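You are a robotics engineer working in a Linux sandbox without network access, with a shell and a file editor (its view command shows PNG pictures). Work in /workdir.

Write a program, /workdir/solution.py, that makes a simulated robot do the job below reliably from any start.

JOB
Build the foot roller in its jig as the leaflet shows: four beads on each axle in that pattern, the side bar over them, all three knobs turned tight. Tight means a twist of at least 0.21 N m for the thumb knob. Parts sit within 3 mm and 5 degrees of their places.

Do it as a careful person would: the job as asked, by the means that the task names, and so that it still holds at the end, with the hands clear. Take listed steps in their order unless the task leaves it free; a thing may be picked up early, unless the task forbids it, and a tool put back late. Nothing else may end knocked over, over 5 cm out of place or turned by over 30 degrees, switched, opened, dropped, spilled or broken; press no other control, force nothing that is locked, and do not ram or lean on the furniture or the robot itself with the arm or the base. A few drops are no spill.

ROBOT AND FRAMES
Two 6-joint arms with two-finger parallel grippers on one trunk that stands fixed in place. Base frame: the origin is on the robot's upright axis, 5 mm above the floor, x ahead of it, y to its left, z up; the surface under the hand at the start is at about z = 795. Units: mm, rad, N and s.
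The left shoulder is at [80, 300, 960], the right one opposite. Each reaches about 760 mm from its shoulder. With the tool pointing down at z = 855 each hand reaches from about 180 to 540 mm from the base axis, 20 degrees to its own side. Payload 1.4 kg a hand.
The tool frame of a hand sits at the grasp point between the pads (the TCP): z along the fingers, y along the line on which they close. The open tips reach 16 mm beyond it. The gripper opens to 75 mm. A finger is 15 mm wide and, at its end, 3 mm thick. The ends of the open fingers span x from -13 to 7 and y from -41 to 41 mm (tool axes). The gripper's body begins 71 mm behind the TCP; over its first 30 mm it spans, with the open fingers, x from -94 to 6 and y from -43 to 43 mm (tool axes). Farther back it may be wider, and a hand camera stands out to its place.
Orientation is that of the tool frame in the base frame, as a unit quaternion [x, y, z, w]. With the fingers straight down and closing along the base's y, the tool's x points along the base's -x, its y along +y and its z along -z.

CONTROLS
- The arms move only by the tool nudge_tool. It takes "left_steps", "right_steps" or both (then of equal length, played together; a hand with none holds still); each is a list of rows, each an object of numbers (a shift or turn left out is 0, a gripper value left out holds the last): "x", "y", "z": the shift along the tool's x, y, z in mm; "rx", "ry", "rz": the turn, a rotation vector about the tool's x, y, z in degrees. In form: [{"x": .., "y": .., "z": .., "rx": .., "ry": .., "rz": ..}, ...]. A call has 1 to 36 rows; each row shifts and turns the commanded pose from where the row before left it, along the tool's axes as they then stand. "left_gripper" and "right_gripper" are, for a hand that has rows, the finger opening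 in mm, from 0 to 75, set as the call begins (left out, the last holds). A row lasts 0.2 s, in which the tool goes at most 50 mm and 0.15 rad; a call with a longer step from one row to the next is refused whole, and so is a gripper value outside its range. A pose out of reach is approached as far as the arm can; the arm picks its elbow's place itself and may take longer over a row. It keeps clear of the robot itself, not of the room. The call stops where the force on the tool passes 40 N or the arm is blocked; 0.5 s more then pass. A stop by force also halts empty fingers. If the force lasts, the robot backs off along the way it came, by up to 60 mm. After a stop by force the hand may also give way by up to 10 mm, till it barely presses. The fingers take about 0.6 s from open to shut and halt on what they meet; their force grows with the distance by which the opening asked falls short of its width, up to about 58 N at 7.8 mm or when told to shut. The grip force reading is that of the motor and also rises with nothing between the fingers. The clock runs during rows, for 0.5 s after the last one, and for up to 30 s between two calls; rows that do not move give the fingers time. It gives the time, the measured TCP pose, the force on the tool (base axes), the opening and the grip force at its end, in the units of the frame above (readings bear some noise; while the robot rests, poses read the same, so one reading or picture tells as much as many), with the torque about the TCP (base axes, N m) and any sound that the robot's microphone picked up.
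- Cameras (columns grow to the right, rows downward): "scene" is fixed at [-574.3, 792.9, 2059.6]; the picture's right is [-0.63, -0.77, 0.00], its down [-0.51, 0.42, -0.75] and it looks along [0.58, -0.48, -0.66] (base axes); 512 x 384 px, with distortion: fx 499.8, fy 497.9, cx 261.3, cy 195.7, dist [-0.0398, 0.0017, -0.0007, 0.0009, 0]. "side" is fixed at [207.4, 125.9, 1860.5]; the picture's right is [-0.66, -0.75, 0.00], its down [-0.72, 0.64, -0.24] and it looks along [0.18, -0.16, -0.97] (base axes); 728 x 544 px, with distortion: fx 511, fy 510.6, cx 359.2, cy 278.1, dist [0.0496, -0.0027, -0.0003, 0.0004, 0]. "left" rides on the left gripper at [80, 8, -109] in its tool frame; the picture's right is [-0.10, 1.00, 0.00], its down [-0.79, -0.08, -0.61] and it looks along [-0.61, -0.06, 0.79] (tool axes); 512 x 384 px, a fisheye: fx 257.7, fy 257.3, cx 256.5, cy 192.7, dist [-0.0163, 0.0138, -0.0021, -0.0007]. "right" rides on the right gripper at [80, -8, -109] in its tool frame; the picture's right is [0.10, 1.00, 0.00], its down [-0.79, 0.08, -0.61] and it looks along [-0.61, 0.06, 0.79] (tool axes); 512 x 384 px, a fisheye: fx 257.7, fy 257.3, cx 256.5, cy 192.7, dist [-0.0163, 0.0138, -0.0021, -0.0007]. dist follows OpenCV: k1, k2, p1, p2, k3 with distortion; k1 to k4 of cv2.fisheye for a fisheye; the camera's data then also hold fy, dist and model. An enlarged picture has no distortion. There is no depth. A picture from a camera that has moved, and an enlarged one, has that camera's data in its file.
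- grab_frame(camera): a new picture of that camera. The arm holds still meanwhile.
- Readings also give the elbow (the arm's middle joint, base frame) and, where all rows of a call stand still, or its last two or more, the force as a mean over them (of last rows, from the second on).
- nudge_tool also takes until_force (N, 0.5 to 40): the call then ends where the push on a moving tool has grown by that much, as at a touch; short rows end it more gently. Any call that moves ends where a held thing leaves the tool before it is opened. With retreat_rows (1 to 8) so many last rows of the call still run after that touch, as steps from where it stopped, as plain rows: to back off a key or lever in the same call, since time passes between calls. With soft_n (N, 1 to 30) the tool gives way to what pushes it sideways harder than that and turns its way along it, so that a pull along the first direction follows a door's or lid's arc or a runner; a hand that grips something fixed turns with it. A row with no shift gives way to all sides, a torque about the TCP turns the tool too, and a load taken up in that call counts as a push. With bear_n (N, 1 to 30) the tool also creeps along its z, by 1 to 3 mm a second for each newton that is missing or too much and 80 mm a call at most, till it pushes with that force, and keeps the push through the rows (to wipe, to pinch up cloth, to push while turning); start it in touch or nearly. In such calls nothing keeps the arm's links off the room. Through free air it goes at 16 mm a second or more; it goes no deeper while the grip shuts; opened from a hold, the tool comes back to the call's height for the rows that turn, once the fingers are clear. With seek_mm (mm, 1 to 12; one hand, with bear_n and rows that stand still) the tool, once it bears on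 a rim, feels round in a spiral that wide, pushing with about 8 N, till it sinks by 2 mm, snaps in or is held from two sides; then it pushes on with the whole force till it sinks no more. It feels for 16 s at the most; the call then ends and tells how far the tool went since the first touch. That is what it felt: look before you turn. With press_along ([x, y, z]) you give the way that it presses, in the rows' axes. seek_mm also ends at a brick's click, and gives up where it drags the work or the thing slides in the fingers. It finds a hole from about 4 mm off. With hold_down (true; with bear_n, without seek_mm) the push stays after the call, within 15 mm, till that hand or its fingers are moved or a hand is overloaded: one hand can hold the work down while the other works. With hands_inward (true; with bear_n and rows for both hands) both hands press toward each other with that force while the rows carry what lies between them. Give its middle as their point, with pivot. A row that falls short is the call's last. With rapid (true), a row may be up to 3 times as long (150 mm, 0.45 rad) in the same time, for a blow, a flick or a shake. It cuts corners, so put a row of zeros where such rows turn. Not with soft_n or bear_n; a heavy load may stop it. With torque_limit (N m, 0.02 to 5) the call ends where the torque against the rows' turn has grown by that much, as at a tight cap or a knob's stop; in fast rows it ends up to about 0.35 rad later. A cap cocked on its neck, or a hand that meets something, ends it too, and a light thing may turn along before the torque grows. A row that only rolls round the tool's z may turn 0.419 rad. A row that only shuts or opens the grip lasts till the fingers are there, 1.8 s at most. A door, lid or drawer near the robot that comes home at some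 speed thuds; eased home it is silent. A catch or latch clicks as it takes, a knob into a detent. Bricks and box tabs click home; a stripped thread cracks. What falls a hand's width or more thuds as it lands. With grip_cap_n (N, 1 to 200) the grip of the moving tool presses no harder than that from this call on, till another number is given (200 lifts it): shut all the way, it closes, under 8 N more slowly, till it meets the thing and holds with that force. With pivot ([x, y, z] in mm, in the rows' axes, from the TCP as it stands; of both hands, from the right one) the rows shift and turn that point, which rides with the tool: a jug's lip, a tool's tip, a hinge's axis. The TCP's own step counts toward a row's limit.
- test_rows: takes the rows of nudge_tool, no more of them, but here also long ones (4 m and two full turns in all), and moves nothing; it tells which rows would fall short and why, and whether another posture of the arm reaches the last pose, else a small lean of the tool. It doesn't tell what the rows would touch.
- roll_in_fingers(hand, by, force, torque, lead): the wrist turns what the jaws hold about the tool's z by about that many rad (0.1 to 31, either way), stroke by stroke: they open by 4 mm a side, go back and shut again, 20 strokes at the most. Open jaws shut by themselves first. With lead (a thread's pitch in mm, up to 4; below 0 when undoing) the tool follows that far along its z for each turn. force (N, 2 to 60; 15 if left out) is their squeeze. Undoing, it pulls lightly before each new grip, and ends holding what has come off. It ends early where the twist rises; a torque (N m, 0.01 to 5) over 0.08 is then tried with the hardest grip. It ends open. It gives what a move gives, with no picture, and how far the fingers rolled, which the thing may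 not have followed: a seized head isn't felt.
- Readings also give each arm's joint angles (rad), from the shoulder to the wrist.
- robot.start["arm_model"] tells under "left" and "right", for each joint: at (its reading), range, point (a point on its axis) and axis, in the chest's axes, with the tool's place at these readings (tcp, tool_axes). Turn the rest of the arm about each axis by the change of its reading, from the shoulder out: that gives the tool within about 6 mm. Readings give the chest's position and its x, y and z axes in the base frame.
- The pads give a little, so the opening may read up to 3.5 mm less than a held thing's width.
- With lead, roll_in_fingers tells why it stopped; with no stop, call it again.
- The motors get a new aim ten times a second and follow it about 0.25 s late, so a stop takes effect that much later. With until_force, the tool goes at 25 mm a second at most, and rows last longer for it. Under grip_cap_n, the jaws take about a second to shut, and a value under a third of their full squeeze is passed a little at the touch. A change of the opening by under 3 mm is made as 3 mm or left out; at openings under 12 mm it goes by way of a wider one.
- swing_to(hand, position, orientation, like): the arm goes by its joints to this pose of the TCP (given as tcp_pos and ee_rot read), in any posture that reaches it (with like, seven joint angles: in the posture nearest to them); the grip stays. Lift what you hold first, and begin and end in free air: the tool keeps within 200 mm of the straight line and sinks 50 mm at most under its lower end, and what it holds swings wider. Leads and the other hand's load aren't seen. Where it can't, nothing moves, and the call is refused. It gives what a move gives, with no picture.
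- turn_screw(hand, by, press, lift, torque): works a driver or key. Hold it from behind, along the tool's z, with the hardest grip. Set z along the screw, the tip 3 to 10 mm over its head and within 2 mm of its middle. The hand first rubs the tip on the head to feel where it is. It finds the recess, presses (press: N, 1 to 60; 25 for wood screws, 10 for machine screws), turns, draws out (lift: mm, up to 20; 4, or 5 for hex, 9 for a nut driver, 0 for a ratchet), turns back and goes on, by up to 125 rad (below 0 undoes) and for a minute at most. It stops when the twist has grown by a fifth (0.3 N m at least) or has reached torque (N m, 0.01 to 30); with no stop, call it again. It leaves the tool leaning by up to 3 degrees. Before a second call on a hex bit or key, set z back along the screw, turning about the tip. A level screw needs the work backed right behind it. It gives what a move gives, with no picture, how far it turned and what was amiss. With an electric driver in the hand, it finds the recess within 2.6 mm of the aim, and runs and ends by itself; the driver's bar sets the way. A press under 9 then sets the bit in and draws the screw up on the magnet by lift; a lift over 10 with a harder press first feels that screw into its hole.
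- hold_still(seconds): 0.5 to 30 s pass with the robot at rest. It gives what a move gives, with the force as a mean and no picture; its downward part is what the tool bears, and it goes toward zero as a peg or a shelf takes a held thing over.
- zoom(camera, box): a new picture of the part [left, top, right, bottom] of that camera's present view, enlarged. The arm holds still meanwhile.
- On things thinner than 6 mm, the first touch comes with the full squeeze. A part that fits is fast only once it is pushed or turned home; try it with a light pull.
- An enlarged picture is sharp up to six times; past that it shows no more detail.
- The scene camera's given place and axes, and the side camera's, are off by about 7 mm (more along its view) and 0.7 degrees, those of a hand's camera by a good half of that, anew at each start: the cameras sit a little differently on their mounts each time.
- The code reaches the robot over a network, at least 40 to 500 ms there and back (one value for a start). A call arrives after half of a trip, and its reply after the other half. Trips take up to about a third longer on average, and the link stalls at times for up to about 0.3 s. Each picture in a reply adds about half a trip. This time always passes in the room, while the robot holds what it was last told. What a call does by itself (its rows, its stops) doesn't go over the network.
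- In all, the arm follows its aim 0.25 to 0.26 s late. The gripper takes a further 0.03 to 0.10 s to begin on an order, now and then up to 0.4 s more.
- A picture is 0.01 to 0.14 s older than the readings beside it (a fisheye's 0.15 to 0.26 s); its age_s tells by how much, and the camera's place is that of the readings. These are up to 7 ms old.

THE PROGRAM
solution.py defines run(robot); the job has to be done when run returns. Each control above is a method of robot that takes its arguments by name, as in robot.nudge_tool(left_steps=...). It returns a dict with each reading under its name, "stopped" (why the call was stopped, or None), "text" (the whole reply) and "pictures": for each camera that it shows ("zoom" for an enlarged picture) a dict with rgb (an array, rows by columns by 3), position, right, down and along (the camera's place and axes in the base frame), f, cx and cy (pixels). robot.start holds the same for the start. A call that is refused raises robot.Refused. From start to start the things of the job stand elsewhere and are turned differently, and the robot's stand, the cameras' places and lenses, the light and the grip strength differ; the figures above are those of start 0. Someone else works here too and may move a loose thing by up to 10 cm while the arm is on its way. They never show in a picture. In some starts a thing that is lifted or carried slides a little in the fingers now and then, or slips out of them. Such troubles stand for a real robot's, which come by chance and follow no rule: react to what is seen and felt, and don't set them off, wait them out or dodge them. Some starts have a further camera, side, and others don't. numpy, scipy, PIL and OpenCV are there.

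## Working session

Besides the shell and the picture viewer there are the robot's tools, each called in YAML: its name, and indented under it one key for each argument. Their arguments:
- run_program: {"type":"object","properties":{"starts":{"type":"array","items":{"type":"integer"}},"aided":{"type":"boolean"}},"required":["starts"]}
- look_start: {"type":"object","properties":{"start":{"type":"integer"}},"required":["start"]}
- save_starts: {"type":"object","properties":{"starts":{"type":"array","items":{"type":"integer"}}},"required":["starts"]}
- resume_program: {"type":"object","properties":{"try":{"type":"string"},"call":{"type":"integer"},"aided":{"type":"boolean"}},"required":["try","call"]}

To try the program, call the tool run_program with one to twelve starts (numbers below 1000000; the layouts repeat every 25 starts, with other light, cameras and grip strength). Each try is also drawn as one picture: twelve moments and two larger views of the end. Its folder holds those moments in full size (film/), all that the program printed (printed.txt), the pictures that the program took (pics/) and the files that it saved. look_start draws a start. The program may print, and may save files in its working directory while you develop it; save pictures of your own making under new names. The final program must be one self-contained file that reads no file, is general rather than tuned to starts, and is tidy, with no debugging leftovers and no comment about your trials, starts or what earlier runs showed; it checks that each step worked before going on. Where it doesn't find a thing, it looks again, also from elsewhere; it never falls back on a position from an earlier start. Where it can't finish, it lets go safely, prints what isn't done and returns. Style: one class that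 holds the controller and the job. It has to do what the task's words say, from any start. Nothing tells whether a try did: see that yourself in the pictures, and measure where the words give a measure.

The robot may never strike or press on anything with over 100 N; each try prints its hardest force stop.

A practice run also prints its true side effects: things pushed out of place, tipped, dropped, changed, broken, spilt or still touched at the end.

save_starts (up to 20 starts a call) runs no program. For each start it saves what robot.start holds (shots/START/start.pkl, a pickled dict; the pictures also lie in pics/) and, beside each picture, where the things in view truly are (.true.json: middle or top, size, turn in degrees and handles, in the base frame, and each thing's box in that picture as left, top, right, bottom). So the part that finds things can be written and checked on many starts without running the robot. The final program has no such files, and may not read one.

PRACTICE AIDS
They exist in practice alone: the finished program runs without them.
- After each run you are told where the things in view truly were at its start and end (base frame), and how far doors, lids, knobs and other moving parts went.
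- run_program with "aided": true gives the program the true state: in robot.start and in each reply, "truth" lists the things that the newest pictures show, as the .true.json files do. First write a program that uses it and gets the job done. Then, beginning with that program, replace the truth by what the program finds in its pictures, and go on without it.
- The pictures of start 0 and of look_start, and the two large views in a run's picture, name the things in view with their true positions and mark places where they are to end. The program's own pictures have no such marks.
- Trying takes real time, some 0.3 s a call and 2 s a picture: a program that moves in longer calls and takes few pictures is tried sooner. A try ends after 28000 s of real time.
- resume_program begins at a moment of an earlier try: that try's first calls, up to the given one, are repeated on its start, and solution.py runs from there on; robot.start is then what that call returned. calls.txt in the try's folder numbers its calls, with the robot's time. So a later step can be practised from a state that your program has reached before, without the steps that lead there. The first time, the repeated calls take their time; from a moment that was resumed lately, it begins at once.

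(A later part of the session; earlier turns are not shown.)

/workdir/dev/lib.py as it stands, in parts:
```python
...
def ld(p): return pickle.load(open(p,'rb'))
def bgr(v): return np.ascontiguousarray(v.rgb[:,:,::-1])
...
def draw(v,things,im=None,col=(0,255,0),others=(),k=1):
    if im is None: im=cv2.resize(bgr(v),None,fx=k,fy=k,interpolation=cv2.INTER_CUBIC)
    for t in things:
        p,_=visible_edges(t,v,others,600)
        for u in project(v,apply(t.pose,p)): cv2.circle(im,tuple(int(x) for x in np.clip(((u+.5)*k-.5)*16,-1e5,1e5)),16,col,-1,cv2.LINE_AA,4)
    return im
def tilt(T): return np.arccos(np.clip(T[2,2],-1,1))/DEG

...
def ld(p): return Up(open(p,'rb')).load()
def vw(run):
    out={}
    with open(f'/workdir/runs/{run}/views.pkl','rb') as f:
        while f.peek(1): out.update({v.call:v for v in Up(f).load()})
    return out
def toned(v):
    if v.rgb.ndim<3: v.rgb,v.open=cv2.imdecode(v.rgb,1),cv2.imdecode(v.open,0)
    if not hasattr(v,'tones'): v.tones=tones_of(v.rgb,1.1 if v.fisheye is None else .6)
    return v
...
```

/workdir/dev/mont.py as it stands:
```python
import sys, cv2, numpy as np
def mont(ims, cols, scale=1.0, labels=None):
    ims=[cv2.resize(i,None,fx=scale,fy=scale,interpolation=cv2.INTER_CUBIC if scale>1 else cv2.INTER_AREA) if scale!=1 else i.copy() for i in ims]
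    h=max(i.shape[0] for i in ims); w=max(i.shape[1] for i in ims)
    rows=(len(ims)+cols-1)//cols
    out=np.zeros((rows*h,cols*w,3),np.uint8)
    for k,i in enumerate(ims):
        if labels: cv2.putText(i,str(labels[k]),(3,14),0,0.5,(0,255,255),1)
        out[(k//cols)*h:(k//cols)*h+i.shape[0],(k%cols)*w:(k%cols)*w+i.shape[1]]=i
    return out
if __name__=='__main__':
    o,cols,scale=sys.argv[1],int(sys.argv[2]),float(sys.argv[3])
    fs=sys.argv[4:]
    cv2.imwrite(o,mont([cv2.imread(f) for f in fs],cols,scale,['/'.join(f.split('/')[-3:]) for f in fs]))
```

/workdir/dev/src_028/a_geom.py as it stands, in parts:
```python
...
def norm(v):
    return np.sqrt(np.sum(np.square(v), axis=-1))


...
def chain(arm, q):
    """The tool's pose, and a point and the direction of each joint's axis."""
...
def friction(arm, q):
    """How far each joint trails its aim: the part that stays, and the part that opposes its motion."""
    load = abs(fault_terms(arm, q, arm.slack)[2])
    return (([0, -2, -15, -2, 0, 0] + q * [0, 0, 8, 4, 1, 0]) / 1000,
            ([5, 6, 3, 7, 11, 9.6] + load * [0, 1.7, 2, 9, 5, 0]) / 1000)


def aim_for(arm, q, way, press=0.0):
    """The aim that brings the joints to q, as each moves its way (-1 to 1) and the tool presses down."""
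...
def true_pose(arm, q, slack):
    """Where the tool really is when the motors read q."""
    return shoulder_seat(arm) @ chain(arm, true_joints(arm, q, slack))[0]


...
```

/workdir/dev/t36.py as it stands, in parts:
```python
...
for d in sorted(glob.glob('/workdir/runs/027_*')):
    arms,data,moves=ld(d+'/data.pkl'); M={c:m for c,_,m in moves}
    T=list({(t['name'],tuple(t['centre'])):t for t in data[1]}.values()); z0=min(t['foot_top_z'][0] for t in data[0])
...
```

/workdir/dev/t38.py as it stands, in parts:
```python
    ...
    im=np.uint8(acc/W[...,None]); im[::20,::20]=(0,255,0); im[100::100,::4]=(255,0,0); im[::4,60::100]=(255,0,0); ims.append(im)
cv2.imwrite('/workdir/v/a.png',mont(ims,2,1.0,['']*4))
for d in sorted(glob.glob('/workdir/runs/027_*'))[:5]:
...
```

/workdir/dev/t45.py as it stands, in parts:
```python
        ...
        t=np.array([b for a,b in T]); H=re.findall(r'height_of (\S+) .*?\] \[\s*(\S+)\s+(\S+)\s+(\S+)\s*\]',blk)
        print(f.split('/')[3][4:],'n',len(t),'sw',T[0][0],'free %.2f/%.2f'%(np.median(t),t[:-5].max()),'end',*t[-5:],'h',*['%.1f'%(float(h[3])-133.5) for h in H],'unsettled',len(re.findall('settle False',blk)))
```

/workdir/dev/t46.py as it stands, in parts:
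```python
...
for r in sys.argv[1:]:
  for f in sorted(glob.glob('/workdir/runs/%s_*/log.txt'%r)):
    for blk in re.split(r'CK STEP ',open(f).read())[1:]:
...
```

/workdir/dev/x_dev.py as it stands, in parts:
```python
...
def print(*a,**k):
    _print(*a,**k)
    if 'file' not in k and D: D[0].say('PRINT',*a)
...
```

View /workdir/runs/030_start27/m.png

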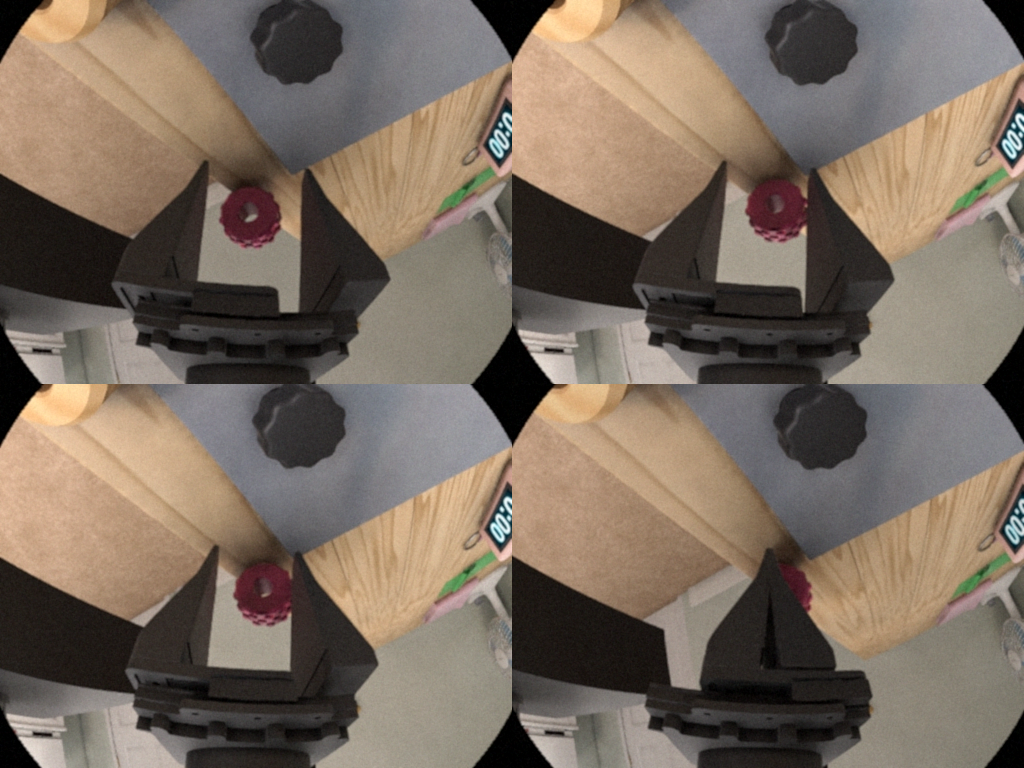

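```bash
cd /workdir/dev && export OMP_NUM_THREADS=1; cat > t47.py <<'E'
from lib import *
import re
R=[]
for d in sorted(glob.glob('/workdir/runs/02[3789]_*')+glob.glob('/workdir/runs/03[1-9]_*')):
    try: arms,data,moves=ld(d+'/data.pkl')
    except Exception: continue
    M={c:m for c,t,m in moves}; L=open(d+'/log.txt').read().split('\n')
    for i,l in enumerate(L):
        m=re.match(r'\[(\d+) \d+\] take (left|right) (\w)\(.* t(\d+)\) lean (\d+) .* merit (\S+)',l)
        if not m or 'settle' not in L[i+1]: continue
        k=m[2]=='right'; c=int(L[i+1][1:].split()[0]); q=M[c][k][1]; T=true_pose(arms[k],q,np.zeros(6))
        ok='True' in L[i+1]; f=re.search(r'see_load \S+ \[(.*?)\]',L[i+2])
        e=np.array(f[1].replace('|','').split(),float) if f else np.full(6,9.)
        R.append((d[-11:],c,m[3],q[2]/DEG,norm((chain(arms[k],q)[1][4]-arms[k].base)[:2]),abs(T[2,1]),float(m[6]),ok,norm(e[3:]),f is None))
print(len(R),arms[0].limits/DEG)
A=np.array([r[3:] for r in R],float)
for col,name,bins in ((0,'elbow',[0,50,70,100,130,140,145,150,155,180]),(1,'wrist r',[0,110,130,150,170,200,300,600]),(2,'roll',[0,.1,.2,.3,.4,.6]),(3,'merit',[-30,0,3,6,9,13])):
    print(name)
    for a,b in zip(bins,bins[1:]):
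        x=A[(A[:,col]>=a)&(A[:,col]<b)]
        if len(x): print('  ',a,b,len(x),'unsettled',int((x[:,4]==0).sum()),'fail',int(x[:,6].sum()),'err',np.percentile(x[x[:,6]==0][:,5],[50,90,100]).round(1) if (x[:,6]==0).any() else '')
for r in R:
    if not r[7] or r[9] or r[8]>5: print(r[:3],np.round(r[3:],1))
E
python3 t47.py
```

```text
753 [[-143.24  143.24]
 [ -88.    118.  ]
 [   2.    175.  ]
 [ -88.     88.  ]
 [ -88.     88.  ]
 [-118.    118.  ]]
elbow
   0 50 6 unsettled 1 fail 1 err [1.6 3.7 4.9]
   50 70 73 unsettled 1 fail 3 err [1.6 4.1 8.8]
   70 100 203 unsettled 5 fail 5 err [1.1 2.4 7. ]
   100 130 220 unsettled 3 fail 2 err [ 1.3  3.1 11. ]
   130 140 74 unsettled 4 fail 1 err [1.6 3.7 9.2]
   140 145 40 unsettled 3 fail 0 err [1.4 2.3 4.8]
   145 150 48 unsettled 9 fail 1 err [1.8 3.3 5.1]
   150 155 43 unsettled 16 fail 1 err [1.8 3.8 5.8]
   155 180 46 unsettled 8 fail 1 err [1.4 2.6 7.8]
wrist r
   150 170 3 unsettled 1 fail 0 err [1.1 6.5 7.8]
   170 200 25 unsettled 10 fail 2 err [1.8 2.7 5.9]
   200 300 182 unsettled 28 fail 1 err [1.5 3.  5.8]
   300 600 543 unsettled 11 fail 12 err [ 1.3  3.  11. ]
roll
   0 0.1 694 unsettled 47 fail 12 err [ 1.3  3.  11. ]
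   0.1 0.2 38 unsettled 1 fail 1 err [1.6 3.4 7. ]
   0.2 0.3 11 unsettled 0 fail 0 err [0.9 1.9 2.1]
   0.3 0.4 5 unsettled 0 fail 1 err [1.7 2.3 2.5]
   0.4 0.6 5 unsettled 2 fail 1 err [1.2 5.9 7.8]
merit
   -30 0 16 unsettled 2 fail 2 err [1.5 2.6 4.9]
   0 3 22 unsettled 1 fail 3 err [1.6 3.1 4.9]
   3 6 66 unsettled 3 fail 0 err [1.4 2.5 7.8]
   6 9 224 unsettled 6 fail 2 err [1.5 2.6 9.2]
   9 13 425 unsettled 38 fail 8 err [ 1.2  3.5 11. ]
('023_start12', 163, 'g') [ 64.8 529.2   0.    7.5   1.    8.8   0. ]
('023_start12', 256, 'k') [132.6 327.9   0.    9.9   1.   15.6   1. ]
('023_start12', 366, 'k') [115.9 383.8   0.   10.2   1.   11.    0. ]
('023_start12', 525, 'k') [ 63.2 525.4   0.   10.    1.   15.6   1. ]
('/023_start2', 172, 'g') [152.1 243.5   0.    9.5   0.    0.9   0. ]
('/023_start2', 238, 'k') [147.4 267.3   0.   11.1   0.    2.2   0. ]
('/023_start2', 304, 'k') [142.8 254.4   0.   10.8   0.    1.1   0. ]
('/023_start2', 343, 'k') [160.2 164.6   0.4   3.9   0.    7.8   0. ]
('/023_start2', 381, 's') [153.9 191.3   0.    9.7   0.    2.4   0. ]
('023_start22', 277, 'k') [154.8 226.7   0.   10.5   0.    1.8   0. ]
('023_start22', 328, 'k') [121.4 370.1   0.   10.6   1.    5.7   0. ]
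('023_start23', 799, 'T') [ 54.4 503.2   0.2   0.5   0.   15.6   1. ]
('/023_start3', 209, 'k') [152.2 197.1   0.    9.    0.    1.9   0. ]
('/023_start5', 207, 'k') [145.5 272.2   0.    9.9   0.    4.    0. ]
('/023_start5', 343, 'k') [152.9 228.6   0.   10.    0.    1.7   0. ]
('/023_start6', 223, 'k') [ 60.9 516.1   0.    7.7   1.   15.6   1. ]
('/023_start6', 360, 'k') [ 68.9 495.8   0.2   8.    1.    5.1   0. ]
('/023_start6', 400, 'k') [ 34.9 546.1   0.   -6.9   0.   15.6   1. ]
('/023_start7', 220, 'k') [ 71.6 494.8   0.    7.2   1.    6.1   0. ]
('/023_start9', 312, 'k') [151.3 219.5   0.   10.9   0.    1.2   0. ]
('027_start10', 175, 'k') [ 97.6 445.7   0.   10.5   0.    4.5   0. ]
('027_start13', 192, 'k') [138.3 256.8   0.   10.9   0.    1.6   0. ]
('027_start14', 162, 'k') [ 72.2 487.9   0.   11.6   1.    5.9   0. ]
('027_start14', 181, 'T') [122.  321.3   0.   11.7   1.    5.2   0. ]
('027_start16', 150, 'k') [126.2 301.    0.   11.8   0.    1.7   0. ]
('027_start17', 180, 'T') [109.3 361.2   0.   12.    1.    5.6   0. ]
('027_start21', 174, 'g') [110.3 364.7   0.   11.5   0.    3.1   0. ]
('028_start35', 244, 'k') [132.5 325.4   0.   10.6   1.    5.9   0. ]
('028_start35', 422, 'g') [156.  212.7   0.    8.2   0.    1.8   0. ]
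('028_start35', 514, 'B') [107.8 400.6   0.    4.9   1.    5.6   0. ]
('028_start38', 143, 'g') [130.3 336.4   0.    8.8   1.    9.2   0. ]
('028_start38', 299, 'g') [153.8 206.2   0.   11.    0.    0.9   0. ]
('028_start38', 340, 'k') [153.8 210.6   0.   10.6   0.    0.5   0. ]
('028_start38', 414, 's') [153.8 194.3   0.   10.9   0.    3.7   0. ]
('028_start38', 490, 'g') [157.1 214.9   0.   10.7   0.    0.3   0. ]
('028_start38', 816, 'T') [155.8 195.3   0.    4.1   0.    2.8   0. ]
('028_start39', 182, 'g') [154.5 231.2   0.    9.2   0.    1.2   0. ]
('028_start39', 274, 'k') [160.5 178.8   0.   10.3   0.    2.5   0. ]
('028_start39', 327, 'k') [145.7 269.    0.   11.3   0.    1.8   0. ]
('028_start39', 370, 'g') [152.7 213.8   0.   10.9   0.    2.    0. ]
('028_start39', 481, 's') [154.1 197.1   0.   11.1   0.    2.3   0. ]
('028_start39', 627, 'g') [ 83.3 446.8   0.   11.3   1.   15.6   1. ]
('028_start40', 255, 'k') [ 70.5 485.1   0.1  10.3   1.    7.    0. ]
('028_start41', 382, 'k') [141.5 255.6   0.   11.4   0.    1.1   0. ]
('028_start42', 211, 'k') [119.5 374.9   0.   10.8   1.    5.1   0. ]
('028_start42', 337, 'k') [151.6 200.7   0.   10.6   0.    1.9   0. ]
('028_start42', 717, 'T') [127.6 316.1   0.    9.4   1.   15.6   1. ]
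('028_start43', 117, 'g') [163.7 193.6   0.    9.    0.    5.9   0. ]
('028_start43', 588, 'k') [137.2 274.4   0.    9.7   0.    1.6   0. ]
('028_start44', 364, 'k') [136.4 258.4   0.   11.2   0.    2.6   0. ]
('028_start45', 149, 'g') [158.  219.6   0.    8.9   0.    1.9   0. ]
('028_start45', 215, 'k') [115.6 393.1   0.   10.7   1.    5.9   0. ]
('028_start46', 239, 'k') [133.7 321.8   0.   11.2   1.    5.2   0. ]
('028_start46', 284, 'g') [149.7 225.1   0.   11.2   0.    1.1   0. ]
('028_start46', 332, 'k') [133.  305.5   0.   10.7   0.    1.9   0. ]
('028_start49', 209, 'k') [153.8 232.1   0.   10.8   1.    5.8   0. ]
('029_start26', 463, 'g') [140.2 263.2   0.    8.7   0.    0.4   0. ]
('029_start26', 586, 'k') [ 97.7 419.6   0.    9.9   0.    1.6   0. ]
('029_start26', 667, 'k') [147.7 228.6   0.   11.7   0.    0.5   0. ]
('029_start27', 249, 'k') [146.6 272.4   0.   11.    1.   15.6   1. ]
('029_start27', 500, 'k') [159.9 171.4   0.5  -0.3   0.   15.6   1. ]
('029_start27', 611, 'k') [152.4 190.3   0.3   2.7   1.   15.6   1. ]
('029_start29', 269, 'k') [ 96.7 453.2   0.   11.2   1.    5.1   0. ]
('029_start30', 359, 'k') [ 58.7 535.4   0.    6.3   1.    5.1   0. ]
('029_start31', 225, 'k') [146.5 266.8   0.   11.    1.    5.1   0. ]
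('029_start31', 862, 'B') [119.7 339.    0.    2.8   1.   15.6   1. ]
('029_start32', 199, 'g') [145.6 247.4   0.    8.3   0.    0.6   0. ]
('029_start32', 456, 'k') [ 70.1 501.    0.    9.    1.   15.6   1. ]
('029_start32', 615, 'k') [ 96.3 468.1   0.1   7.7   0.   15.6   1. ]
('029_start32', 742, 'k') [ 97.9 464.5   0.1   9.6   0.   15.6   1. ]
('029_start32', 867, 'k') [ 97.4 464.4   0.    9.2   0.   15.6   1. ]
('029_start33', 202, 'g') [153.1 190.9   0.    8.8   0.    2.5   0. ]
('029_start33', 236, 'k') [ 88.2 445.2   0.   11.3   1.    5.4   0. ]
('029_start34', 319, 'g') [145.7 242.3   0.    9.    0.    0.6   0. ]
('029_start34', 386, 'k') [ 98.1 449.6   0.   10.9   1.    6.7   0. ]
('029_start34', 428, 'g') [153.4 196.9   0.   10.4   0.    1.4   0. ]
('029_start34', 473, 'k') [150.2 219.8   0.   11.    0.    2.    0. ]
('029_start34', 893, 'T') [110.5 344.7   0.    3.7   0.    5.6   0. ]
('029_start47', 218, 'k') [154.  230.2   0.   10.4   1.    5.2   0. ]
('029_start47', 299, 'g') [147.3 227.    0.   10.3   0.    1.4   0. ]
('029_start47', 574, 'g') [149.8 202.6   0.   10.8   0.    2.3   0. ]
('029_start48', 483, 'k') [ 66.3 525.    0.1  11.1   1.    5.4   0. ]
```

```bash
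cd /workdir/dev && export OMP_NUM_THREADS=1; cat > t48.py <<'E'
from lib import *
for run,c1 in (('028_start38',414),('028_start39',274),('023_start2',343)):
    arms,data,moves=ld(f'/workdir/runs/{run}/data.pkl'); M={c:m for c,t,m in moves}
    k=int(np.argmax([norm(M[c1][i][1]-M[c1-12][i][1]) for i in (0,1)])); a=arms[k]; a.load=None; print(run)
    for c in range(c1-10,c1+1):
        aim,q,b,F,T,g=M[c][k]
        print(c,(q/DEG).round(0),'cmd',((aim-aim_for(a,b,0))*1000).round().astype(int),'dq',((q-b)*1000).round().astype(int),true_pose(a,q,np.zeros(6))[:3,3].round(1))
    print(friction(a,q)[1]*1000)
E
python3 t48.py
```

```text
028_start38
404 [ -3. -11. 153.  14.  22.  38.] cmd [  11  161  162 -324   16    9] dq [   4  150  150 -287    3    1] [286.3 254.6  25.3]
405 [ -3. -11. 153.  14.  22.  38.] cmd [  2   3   4 -36   4   3] dq [-3 -2  0  0 -1 -1] [286.3 254.2  25.6]
406 [ -3. -12. 153.  14.  22.  38.] cmd [  0   1   4 -35   2   2] dq [-1 -2  1 -1  0  0] [286.3 254.1  25.7]
407 [ -3. -12. 154.  14.  22.  38.] cmd [  0  -2   4 -36   1   2] dq [-1 -1  1 -1  0  0] [286.4 253.9  25.8]
408 [ -3. -12. 154.  14.  22.  38.] cmd [ -1  -2   4 -35   2  13] dq [-2 -1  1  0  0  1] [286.2 253.5  25.7]
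409 [ -3. -12. 154.  14.  22.  38.] cmd [ 11  -3   4 -36   2   3] dq [ 7 -1  1 -2  2  0] [286.7 254.8  25.9]
410 [ -3. -12. 154.  14.  22.  38.] cmd [  2  -3   4 -35   4   2] dq [0 0 0 0 2 1] [286.7 254.6  26. ]
411 [ -3. -12. 154.  14.  22.  38.] cmd [  2  -3   4 -35   4   3] dq [0 0 0 0 0 0] [286.7 254.5  26. ]
412 [ -3. -12. 154.  14.  22.  38.] cmd [  1  -3   3 -35   3   3] dq [0 0 0 0 0 0] [286.8 254.5  26. ]
413 [ -3. -12. 154.  14.  22.  38.] cmd [  1  -3   3 -34   4   2] dq [-2 -2  2 -2  0  0] [286.6 254.2  26. ]
414 [ -3. -12. 154.  14.  22.  38.] cmd [  0  -3   4 -35   3   2] dq [ 0 -2  1 -1  0  0] [286.6 254.2  26.1]
[ 5.   10.65 11.83 12.62 12.18  9.6 ]
028_start39
264 [ 19. -15. 161.   3. -35. -44.] cmd [  16  217  161 -375    7   19] dq [  12  185  147 -313    2   18] [ 252.5 -162.    25.6]
265 [ 19. -15. 160.   3. -35. -44.] cmd [  2  32   3 -55  -1 -25] dq [ 0  0  0  0  0 -2] [ 252.7 -162.1   25.7]
266 [ 19. -15. 160.   3. -35. -44.] cmd [  1  32   3 -55  -1 -23] dq [0 0 0 0 0 0] [ 252.9 -162.1   25.7]
267 [ 19. -15. 160.   3. -35. -44.] cmd [  1  32   3 -55  -1 -23] dq [-1  0  0  0 -1  0] [ 252.9 -162.1   25.7]
268 [ 19. -15. 161.   3. -35. -44.] cmd [  1  32   3 -55  -2 -23] dq [-5  3  0 -2 -8 -2] [ 252.9 -162.    25.7]
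269 [ 18. -14. 160.   3. -36. -44.] cmd [ -9  31   3 -53  -4 -21] dq [-12   4   0   0 -16  -3] [ 253.  -162.4   25.8]
270 [ 18. -14. 161.   3. -36. -44.] cmd [ 21  24   3 -54  39  -3] dq [ 6 -2  0 -2  8  7] [ 253.  -162.1   25.8]
271 [ 18. -14. 161.   3. -36. -44.] cmd [  2  32   3 -53   4 -32] dq [ -6   3   0  -2 -10  -6] [ 253.1 -162.    25.8]
272 [ 18. -14. 161.   3. -36. -44.] cmd [ 20  23   3 -51  40  -3] dq [ 4 -1  0  0  6  7] [ 253.2 -162.    25.8]
273 [ 18. -14. 161.   3. -36. -44.] cmd [ 15  25   3 -49  30 -23] dq [ 0  0  0  0  0 -2] [ 253.2 -162.1   25.7]
274 [ 18. -14. 161.   3. -36. -44.] cmd [ 18  24   3 -51  36   0] dq [1 0 0 0 1 4] [ 253.2 -162.    25.7]
[ 5.    9.87 11.6  13.67 12.73  9.6 ]
023_start2
333 [-15. -18. 160.  15.  20.  99.] cmd [ -36  328   70 -387   19  -42] dq [ -25  302   62 -334    9  -29] [ 274.5 -375.    30.1]
334 [-15. -18. 160.  15.  20.  99.] cmd [ -9  20   4 -55   4  -3] dq [ 0  0  0 -2  0  0] [ 274.8 -375.    30.2]
335 [-15. -18. 160.  15.  20.  99.] cmd [ -9  20   4 -54   3  -3] dq [0 0 0 0 0 0] [ 274.8 -375.    30.2]
336 [-15. -18. 160.  15.  20.  99.] cmd [ -9  20   4 -54   3  -3] dq [0 0 0 0 0 0] [ 274.9 -375.    30.2]
337 [-15. -18. 160.  15.  20.  99.] cmd [-10  20   3 -53   3  -3] dq [0 0 0 0 0 0] [ 274.8 -374.9   30.2]
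338 [-15. -18. 160.  15.  20.  99.] cmd [-10  19   4 -53   3  -3] dq [2 0 0 0 0 2] [ 274.9 -374.6   30.2]
339 [-15. -18. 160.  15.  20.  99.] cmd [-11  19   4 -53   4  -1] dq [2 0 0 0 0 0] [ 275.1 -374.2   30.1]
340 [-15. -18. 160.  15.  20.  99.] cmd [-13  19   3 -53   4  -1] dq [-3  0  0  0  0  0] [ 274.8 -374.9   30.1]
341 [-15. -18. 160.  15.  20.  99.] cmd [-10  19   4 -54   3  -1] dq [0 0 0 0 0 0] [ 274.8 -374.8   30.1]
342 [-15. -18. 160.  15.  20.  99.] cmd [-10  19   4 -53   3  -1] dq [0 0 0 0 0 0] [ 274.7 -374.9   30. ]
343 [-15. -18. 160.  15.  20.  99.] cmd [-10  19   4 -54   3  -1] dq [0 0 0 0 0 0] [ 274.8 -374.9   30.1]
[ 5.    9.15 11.71 12.32 12.06  9.6 ]
```

```bash
cd /workdir && for s in 26 27 31 34 29 33 37 47; do echo == $s; grep -E "PRINT|parts|DROP|take (l|r)|fit@[0-9]+ take" runs/029_start$s/log.txt | grep -B2 -A2 -E "isn't where" | cut -c1-250 | head -24; done
```

```text
== 26
[1064 1789] take right T(255,51,13 t67) lean 40 head -13 merit 5.5
[1069 1811]   fit@1069 take 0.29 [0.0 -0.0 0.1 | 2.3 0.8 0.3]
[1069 1811] PRINT Looking again, as the thumb knob isn't where it was seen.
[1173 2006] parts T(255,52,13 t66)/0.51
[1173 2006] take left T(255,52,13 t66) lean 40 head -12 merit 7.2
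[1176 2041]   fit@1176 take 0.29 [0.0 -0.0 0.1 | 2.3 -2.4 -0.2]
[1176 2041] PRINT Looking again, as the thumb knob isn't where it was seen.
[1282 2239] parts T(255,51,13 t66)/0.40
[1282 2239] take right T(255,51,13 t66) lean 40 head -11 merit 6.8
--
[1414 2526] take right T(421,-277,12 t24) lean 35 head 70 merit -2.3
[1417 2551]   fit@1417 take 0.22 [-0.0 -0.2 -0.1 | -0.0 -0.4 -0.5]
[1417 2551] PRINT Looking again, as the thumb knob isn't where it was seen.
[1522 2746] parts T(420,-278,21 t179)/0.45
[1522 2746] take right T(420,-278,21 t179) lean 130 head 8 merit 6.7
== 27
[1211 2358] take right T(400,120,20 t0) lean 35 head 50 merit 8.5
[1217 2378]   fit@1217 take 0.21 [0.2 -0.1 0.0 | -7.4 -14.2 0.3]
[1217 2378] PRINT Looking again, as the thumb knob isn't where it was seen.
[1319 2572] parts T(396,111,20 t179)/0.44
[1319 2572] take right T(396,111,20 t179) lean 130 head 60 merit 6.3
== 31
[474 1006] take right g(676,-84,16 t43) lean 90 head 4 merit 3.6
[479 1028]   fit@479 take 0.25 [0.2 -1.8 -0.6 | 4.0 -0.0 0.1]
[479 1028] PRINT Looking again, as the grooved bead isn't where it was seen.
[586 1262] parts B(369,-110,24 t0)/0.71 T(310,-2,19 t0)/0.64 T(365,25,19 t0)/0.64 T(419,73,19 t0)/0.59 g(354,-488,12 t0)/0.41
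[586 1262] take right g(354,-488,12 t0) lean 30 head -36 merit 9.7
== 34
[103 214] take right g(414,-219,22 t0) lean 45 head 26 merit 8.8
[108 235]   fit@108 take 0.04 [-0.0 0.1 -0.0 | -0.4 2.1 0.3]
[108 235] PRINT Looking again, as the grooved bead isn't where it was seen.
[215 444] parts B(393,-51,24 t0)/0.70 k(560,104,22 t0)/0.65 k(327,-286,22 t0)/0.65 T(323,-34,19 t0)/0.63 s(550,211,22 t0)/0.62 k(446,110,22 t0)/0.60 T(360,130,20 t0)/0.58 g(415,196,21 t0)/0.58 k(584,-11,17 t23)/0.58 g(434,-299,22 t0)/0.57 g(295,-359,
[215 444] take right g(434,-299,22 t0) lean 45 head -7 merit 8.5
--
[1121 2290] take left T(280,185,17 t144) lean 120 head -77 merit 9.8
[1124 2326]   fit@1124 take 0.24 [-0.1 0.2 -0.4 | -18.1 -14.7 0.1]
[1124 2326] PRINT Looking again, as the thumb knob isn't where it was seen.
[1232 2547] parts 
[1232 2547] PRINT Looking again, as no thumb knob is seen where a hand can take it.
--
[1337 2786] take right T(501,-436,18 t138) lean 150 head -37 merit -3.9
[1340 2822]   fit@1340 take 0.29 [-0.1 -0.0 -0.2 | 1.4 -0.5 0.2]
[1340 2822] PRINT Looking again, as the thumb knob isn't where it was seen.
[1444 3029] parts T(596,-410,19 t112)/0.28
[1444 3029] take right T(596,-410,19 t112) lean 120 head -81 merit 6.9
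[1448 3070]   fit@1448 take 0.25 [0.0 0.1 -0.4 | -14.2 16.3 0.0]
[1448 3070] PRINT Looking again, as the thumb knob isn't where it was seen.
[1552 3279] parts T(482,-557,7 t64)/0.31
[1552 3279] take right T(482,-557,7 t64) lean 50 head 85 merit -6.2
[1555 3315]   fit@1555 take 0.22 [0.1 0.0 0.0 | 6.2 -14.7 0.1]
[1555 3315] PRINT Looking again, as the thumb knob isn't where it was seen.
[1663 3536] parts T(521,-114,27 t98)/0.30
== 29
== 33
[596 1105] take left g(617,115,22 t43) lean 80 head -2 merit 11.4
[599 1142]   fit@599 take 0.24 [1.1 -0.7 -2.3 | 0.1 -1.0 -1.0]
[599 1142] PRINT Looking again, as the grooved bead isn't where it was seen.
[701 1333] parts B(337,-15,25 t0)/0.69 T(501,77,19 t0)/0.58 T(409,-141,19 t0)/0.55 T(224,-174,14 t92)/0.46 g(210,51,18 t84)/0.36
[701 1333] take left g(210,51,18 t84) lean 80 head 1 merit 10.8
[706 1372]   fit@706 take 0.20 [0.0 0.1 0.3 | -17.9 -18.0 -0.0]
[706 1372] PRINT Looking again, as the grooved bead isn't where it was seen.
[808 1564] parts B(338,-15,25 t0)/0.69 T(501,77,19 t13)/0.53 T(409,-143,20 t0)/0.52 T(224,-175,15 t92)/0.48 g(621,141,17 t44)/0.34
[808 1564] take left g(621,141,17 t44) lean 80 head 9 merit 11.4
[811 1600]   fit@811 take 0.23 [0.3 -0.3 -0.7 | 5.4 -1.9 1.6]
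[811 1600] PRINT Looking again, as the grooved bead isn't where it was seen.
[913 1794] parts B(337,-15,25 t0)/0.69 T(501,77,20 t0)/0.55 T(409,-142,19 t0)/0.52 T(224,-175,15 t92)/0.49 g(417,-101,42 t78)/0.42
[913 1794] take right T(409,-142,19 t0) lean 40 head 87 merit 10.6
--
[1095 2175] take left g(228,29,29 t90) lean 65 head -11 merit 6.0
[1100 2214]   fit@1100 take 0.21 [0.0 -0.8 -0.1 | 3.3 0.6 0.0]
[1100 2214] PRINT Looking again, as the grooved bead isn't where it was seen.
[1199 2404] parts B(315,-201,16 t0)/0.65 T(399,-201,19 t0)/0.56 T(500,77,19 t17)/0.54 g(403,44,48 t118)/0.52 T(224,-175,14 t90)/0.49
[1199 2404] PRINT Not done, as the grooved bead could not be put in its place. Still missing: grooved bead, side bar, thumb knob, thumb knob, thumb knob
== 37
== 47
```

```bash
cd /workdir/dev && export OMP_NUM_THREADS=1; cat > mv.py <<'E'
from lib import *
ims=[]
for a in sys.argv[3:]:
    run,calls=a.split(':'); V=vw(run.replace('s','_start'))
    for c in calls.split(','):
        v=toned(V[int(c)]); k=float(sys.argv[2])/v.rgb.shape[0]
        im=draw(v,v.fits,others=list(v.fits)+getattr(v,'others',[]),k=k) if v.fits else cv2.resize(bgr(v),None,fx=k,fy=k)
        im=np.ascontiguousarray(im[::-1,::-1]); cv2.putText(im,'%s:%s %s'%(run,c,'%.2f'%v.fits[0].score if v.fits else ''),(3,14),0,.45,(0,255,255)); ims.append(im)
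n=int(sys.argv[1]); h=max(i.shape[0] for i in ims); w=max(i.shape[1] for i in ims)
ims=[np.pad(i,((0,h-i.shape[0]),(0,w-i.shape[1]),(0,0))) for i in ims]; ims+=[ims[0]*0]*(-len(ims)%n)
cv2.imwrite('/workdir/v/a.png',np.vstack([np.hstack(ims[i:i+n]) for i in range(0,len(ims),n)]))
E
python3 mv.py 4 300 029s26:1069,1176,1417 029s27:1217 029s31:479 029s34:1124 029s33:599,1100
```

```text
(no output)
```

View /workdir/v/a.png

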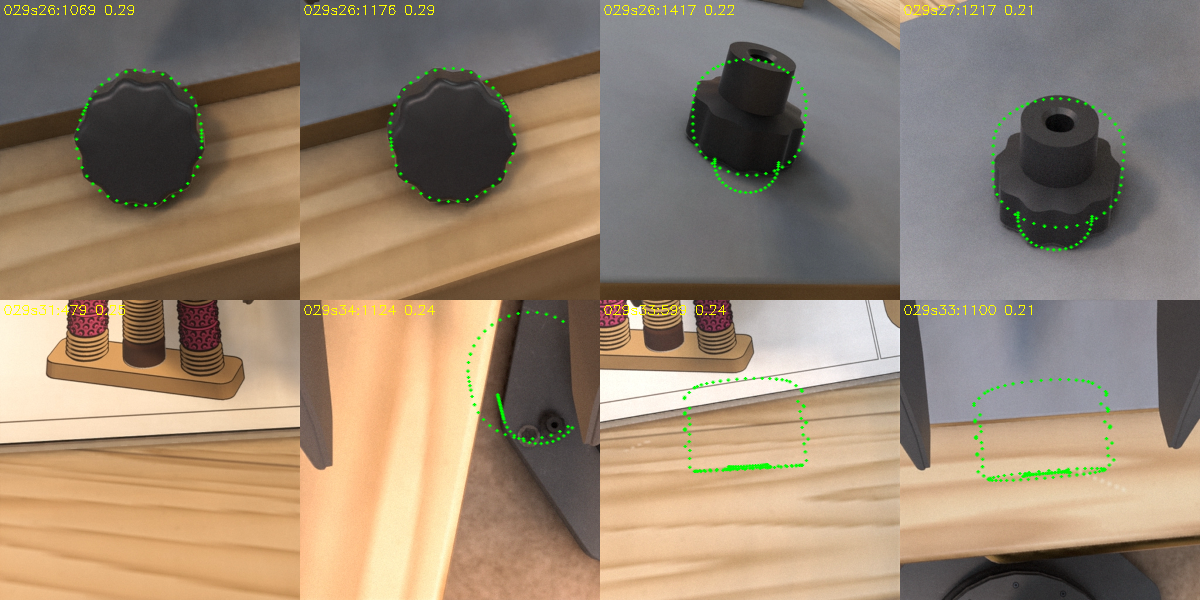

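```bash
cd /workdir && cat src/c_sight.py
```

```text
# ---------------------------------------------------------------- fitting shapes to pictures

# How far a view's pose is usually off (turn, shift) once the arm is calibrated.
VIEW_SPREAD = np.array([0.003, 0.003, 0.003, 1.5, 1.5, 1.5])


def sample(image, pixels):
    flat = pixels.reshape(len(pixels), -1, 2).astype(np.float32)
    values = cv2.remap(image, flat, None, cv2.INTER_LINEAR, borderMode=cv2.BORDER_REPLICATE)
    return values.reshape(pixels.shape[:-1] + image.shape[2:])


def tones_of(rgb, blur):
    """Log brightness, and the log ratios of red to green and of green to blue."""
    logs = np.log(cv2.GaussianBlur(rgb.astype(np.float32), (0, 0), blur) + 20)
    return logs @ np.float32([[0.3, 1.5, 0], [0.5, -1.5, 1.5], [0.2, 0, -1.5]])


def mask_hand(view, seat, margin):
    """Marks the part of a wide view that neither the lens's rim nor its own hand covers."""
    pixels = np.mgrid[1.5:view.rgb.shape[1]:4, 1.5:view.rgb.shape[0]:4].T
    rays = apply(seat, sight_lines(view, pixels)[:, :, None] * np.arange(70, 200, 4)[:, None])
    clear = np.minimum(finger_distance(rays, view.gap), body_distance(rays)).min(axis=2) > margin
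    clear &= norm(pixels - view.centre) < 1.03 * view.focal[0]
    view.open = np.pad(np.kron(clear[1:-1, 1:-1], np.ones((4, 4))), 4).astype(np.uint8)


def mask_things(view, things):
    """Leaves out what a view shows of these things."""
    for thing in things:
        pixels = project(view, apply(thing.pose, thing.shape.skin))
        cv2.fillConvexPoly(view.open, cv2.convexHull(np.clip(pixels, -9999, 9999).astype(np.int32)), 0)


def visible_edges(thing, view, others, most):
    """Points on the thing's outline and creases that the view shows, and their directions; in its own axes."""
    edges = thing.shape.fine_edges if view.fisheye is None else thing.shape.edges
    eye = apply(inv(thing.pose), view.pose[:3, 3])
    one, two = (np.sum((eye - edges[:, :3]) * edges[:, k:k + 3], axis=1) > 0 for k in (6, 9))
    edges = edges[(one != two) | (one & (edges[:, 12] > 0))]
    edges = edges[sample(view.open, project(view, apply(thing.pose, edges[:, :3]))) > 0][:most]
    points = apply(thing.pose, edges[:, :3])
    sight = (view.pose[:3, 3] - points)[:, None]
    rays = points[:, None] + unit(sight) * np.minimum(np.linspace(1.6, 11, 30) ** 2, norm(sight) - 25)[..., None]
    shown = thing_distance(thing, rays[:, :14]).min(axis=1) > np.clip(thing_distance(thing, points) - 0.2, -3.5, -0.7)
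    for other in others:
        if other is not thing and norm(other.pose[:3, 3] - thing.pose[:3, 3]) < 200:
            shown &= thing_distance(other, rays).min(axis=1) > 0.7
    for tool, gap in view.hands:
        if norm(tool[:3, 3] - thing.pose[:3, 3]) < 220:
            local = apply(inv(tool), rays)
            shown &= np.minimum(finger_distance(local, gap), body_distance(local)).min(axis=1) > 1.2
    return edges[shown, :3], edges[shown, 3:6]


def edge_profiles(view, pose, edges, reach):
    """Across each edge: its point and direction, the offsets tried, and how much each looks like that edge."""
    points, along = apply(pose, edges[0]), edges[1] @ pose[:3, :3].T
    sight = unit(points - view.pose[:3, 3])
    across = unit(np.cross(along, sight))
    pixels, aside, onward = project(view, np.array([points, points + across, points + np.cross(sight, across)]))
    step = max(1 / np.median(norm(aside - pixels)), reach / 9)
    count = max(int(reach / step), 2) + 2
    offsets = np.arange(-count, count + 1) * step
    grid = (pixels[:, None, None] + (aside - pixels)[:, None, None] * offsets[:, None, None]
            + (onward - pixels)[:, None, None] * step * np.array([-1, 0, 1])[:, None])
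    tones = sample(view.tones, grid)
    change = norm((tones[:, 2:] - tones[:, :-2]).mean(axis=2))
    stray = norm(ndimage.uniform_filter1d(tones[:, :, 2] - tones[:, :, 0], 3, axis=1))[:, 1:-1]
    return points, across, offsets[1:-1], change, (change ** 2 - stray ** 2) / (change ** 2 + stray ** 2 + 0.002)


def edge_misses(view, pose, edges, reach):
    """For each edge point: itself, the way across, how far off the picture's edge is, the tolerance and the merit."""
    points, across, offsets, change, likeness = edge_profiles(view, pose, edges, reach)
    before, here, after = change[:, :-2], change[:, 1:-1], change[:, 2:]
    merit = np.maximum(likeness[:, 1:-1], 0) * (here >= before) * (here > after)
    rank = merit * np.sqrt(here) * np.exp(-1.5 * (offsets[1:-1] / offsets[-1]) ** 2)
    best = np.arange(len(points)), rank.argmax(axis=1)
    fraction = 0.5 * (after - before)[best] / np.maximum((2 * here - before - after)[best], 1e-6)
    misses = offsets[best[1] + 1] + np.clip(fraction, -1, 1) * (offsets[1] - offsets[0])
    return points, across, misses, np.full(len(points), 0.3 * offsets[-1]), merit[best]


def fit(thing, views, spread, reaches=(5, 4, 3, 2, 1.5, 1, 0.7), others=(), axes=np.eye(3), most=300, anchors=()):
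    """Moves a thing so that its edges fall on those in the views.

    Spread tells how far it may be off (turn, shift) in the given axes. Anchors are things whose places
    count as known, so that they show how far each view is off. The result's score, up to 1, tells how much
    of its outline the pictures bear out.
    """
    found = Record(shape=thing.shape, pose=thing.pose, score=0.0)
    scale = block_diag(axes, axes) / np.asarray(spread)
    prior = block_diag(scale @ scale.T, *[np.diag(VIEW_SPREAD ** -2)] * (len(views) if anchors else 0))
    state, middle = np.zeros(len(prior)), rigid(shift=thing.pose[:3, 3])
    for k, reach in enumerate(reaches):
        if k % 2 == 0:
            outlines = [(i, each, visible_edges(each, view, [found, *others], most))
                        for i, view in enumerate(views) for each in (found, *anchors)]
        parts = []
        for i, each, edges in outlines:
            if len(edges[0]) < 5:
                continue
            columns = slice(6 * i + 6, 6 * i + 12)
            pose = stepped(middle, state[columns]) @ inv(middle) @ each.pose if anchors else each.pose
            points, across, *more = edge_misses(views[i], pose, edges, reach)
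            rows = np.zeros((len(points), len(prior)))
            if anchors:
                rows[:, columns] = np.c_[np.cross(points - middle[:3, 3], across), across]
            if each is found:
                rows[:, :6] = np.c_[np.cross(points - pose[:3, 3], across), across]
            parts.append((rows, *more, np.full(len(points), each is found)))
        if not parts:
            return Record(shape=thing.shape, pose=thing.pose, score=0.0)
        rows, misses, widths, merits, own = map(np.concatenate, zip(*parts))
        step = np.zeros(len(prior))
        for slack in (3, 1.5, 1):
            agreement = merits / (1 + ((misses - rows @ step) / (slack * widths)) ** 2)
            weighted = rows.T * 0.2 * agreement / widths ** 2
            step = np.linalg.solve(weighted @ rows + prior, weighted @ misses - prior @ state)
        found.pose, found.score = stepped(found.pose, step[:6]), agreement[own].sum() / (own.sum() + 10)
        state = np.r_[difference(found.pose, thing.pose), (state + step)[6:]]
        found.state = state
    return found


def best_fit(shape, poses, views, spread, reaches=(8, 6, 5, 4, 3, 2, 1.5, 1), **more):
    fits = [fit(Record(shape=shape, pose=pose), views, spread, reaches, **more) for pose in poses]
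    return max(fits, key=lambda found: found.score)


def level_shifts(reach):
    return np.mgrid[-reach:reach + 1:4, -reach:reach + 1:4, :1].reshape(3, -1).T


def comb(shape, poses, shifts, views):
    """The few poses, each under its best shift, whose outlines the pictures bear out at all."""
    scores, counts = np.zeros((len(poses), len(shifts))), np.full(len(poses), 10)
    for (i, pose), view in product(enumerate(poses), views):
        points, along = visible_edges(Record(shape=shape, pose=pose), view, (), 80)
        if len(points):
            pixels, onward = project(view, apply(pose, [points, points + along]))
            onward = unit(onward - pixels) * 2 * view.focal / norm((pose - view.pose)[:3, 3])
            grid = pixels + project(view, pose[:3, 3] + shifts[:, None]) - project(view, pose[:3, 3])
            stray, change = (norm(sample(view.tones, grid + way) - sample(view.tones, grid - way)) ** 2
                             for way in (onward, onward[:, ::-1] * [1, -1]))
            scores[i] += np.sum((change - stray) / (change + stray + 0.01), axis=1)
            counts[i] += len(points)
    best = scores.max(axis=1) / counts
    return [shifted(poses[i], shifts[scores[i].argmax()]) for i in np.argsort(-best)[:4] if best[i] > 0.2]
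```

```bash
cd /workdir/dev && export OMP_NUM_THREADS=1; cat > t49.py <<'E'
from lib import *
R=[]
for d in sorted(glob.glob('/workdir/runs/02[89]_*')):
    run=os.path.basename(d)
    for c,v in vw(run).items():
        if v.tag=='take' and v.fits and v.fits[0].score<.42:
            toned(v); f=v.fits[0]
            s=[fit(f,[v],[.02,.02,.03,4,4,1.5],r,others=v.others).score for r in ((2,1.5,1),(3,2,2),(3,3,3))]
            R.append((f.shape.name,s[0],s[1],s[2],run,c,tilt(f.pose))); del v.tones
for r in sorted(R): print('%s %.2f %.2f %.2f %s %d t%.0f'%r)
E
python3 t49.py
```

```text
grooved bead 0.00 0.00 0.00 029_start31 479 t42
grooved bead 0.05 0.07 0.09 029_start34 108 t0
grooved bead 0.19 0.29 0.35 029_start33 706 t84
grooved bead 0.22 0.32 0.39 029_start33 1100 t91
grooved bead 0.25 0.34 0.42 029_start33 811 t44
grooved bead 0.28 0.40 0.50 029_start33 599 t43
knobbly bead 0.08 0.13 0.18 028_start43 466 t0
thumb knob 0.21 0.28 0.29 029_start34 1555 t64
thumb knob 0.22 0.32 0.37 029_start26 1417 t24
thumb knob 0.23 0.35 0.35 029_start27 1217 t0
thumb knob 0.23 0.31 0.34 029_start34 1124 t144
thumb knob 0.26 0.37 0.45 029_start34 1448 t112
thumb knob 0.29 0.46 0.57 029_start26 1176 t66
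thumb knob 0.29 0.44 0.54 029_start26 1069 t67
thumb knob 0.32 0.45 0.53 029_start26 1285 t66
thumb knob 0.32 0.49 0.59 029_start34 882 t0
thumb knob 0.33 0.47 0.56 029_start27 1199 t50
thumb knob 0.33 0.38 0.42 029_start34 1340 t138
thumb knob 0.41 0.54 0.57 029_start27 1087 t0
thumb knob 0.42 0.54 0.62 028_start45 759 t0
thumb knob 0.45 0.58 0.65 028_start40 681 t0
```

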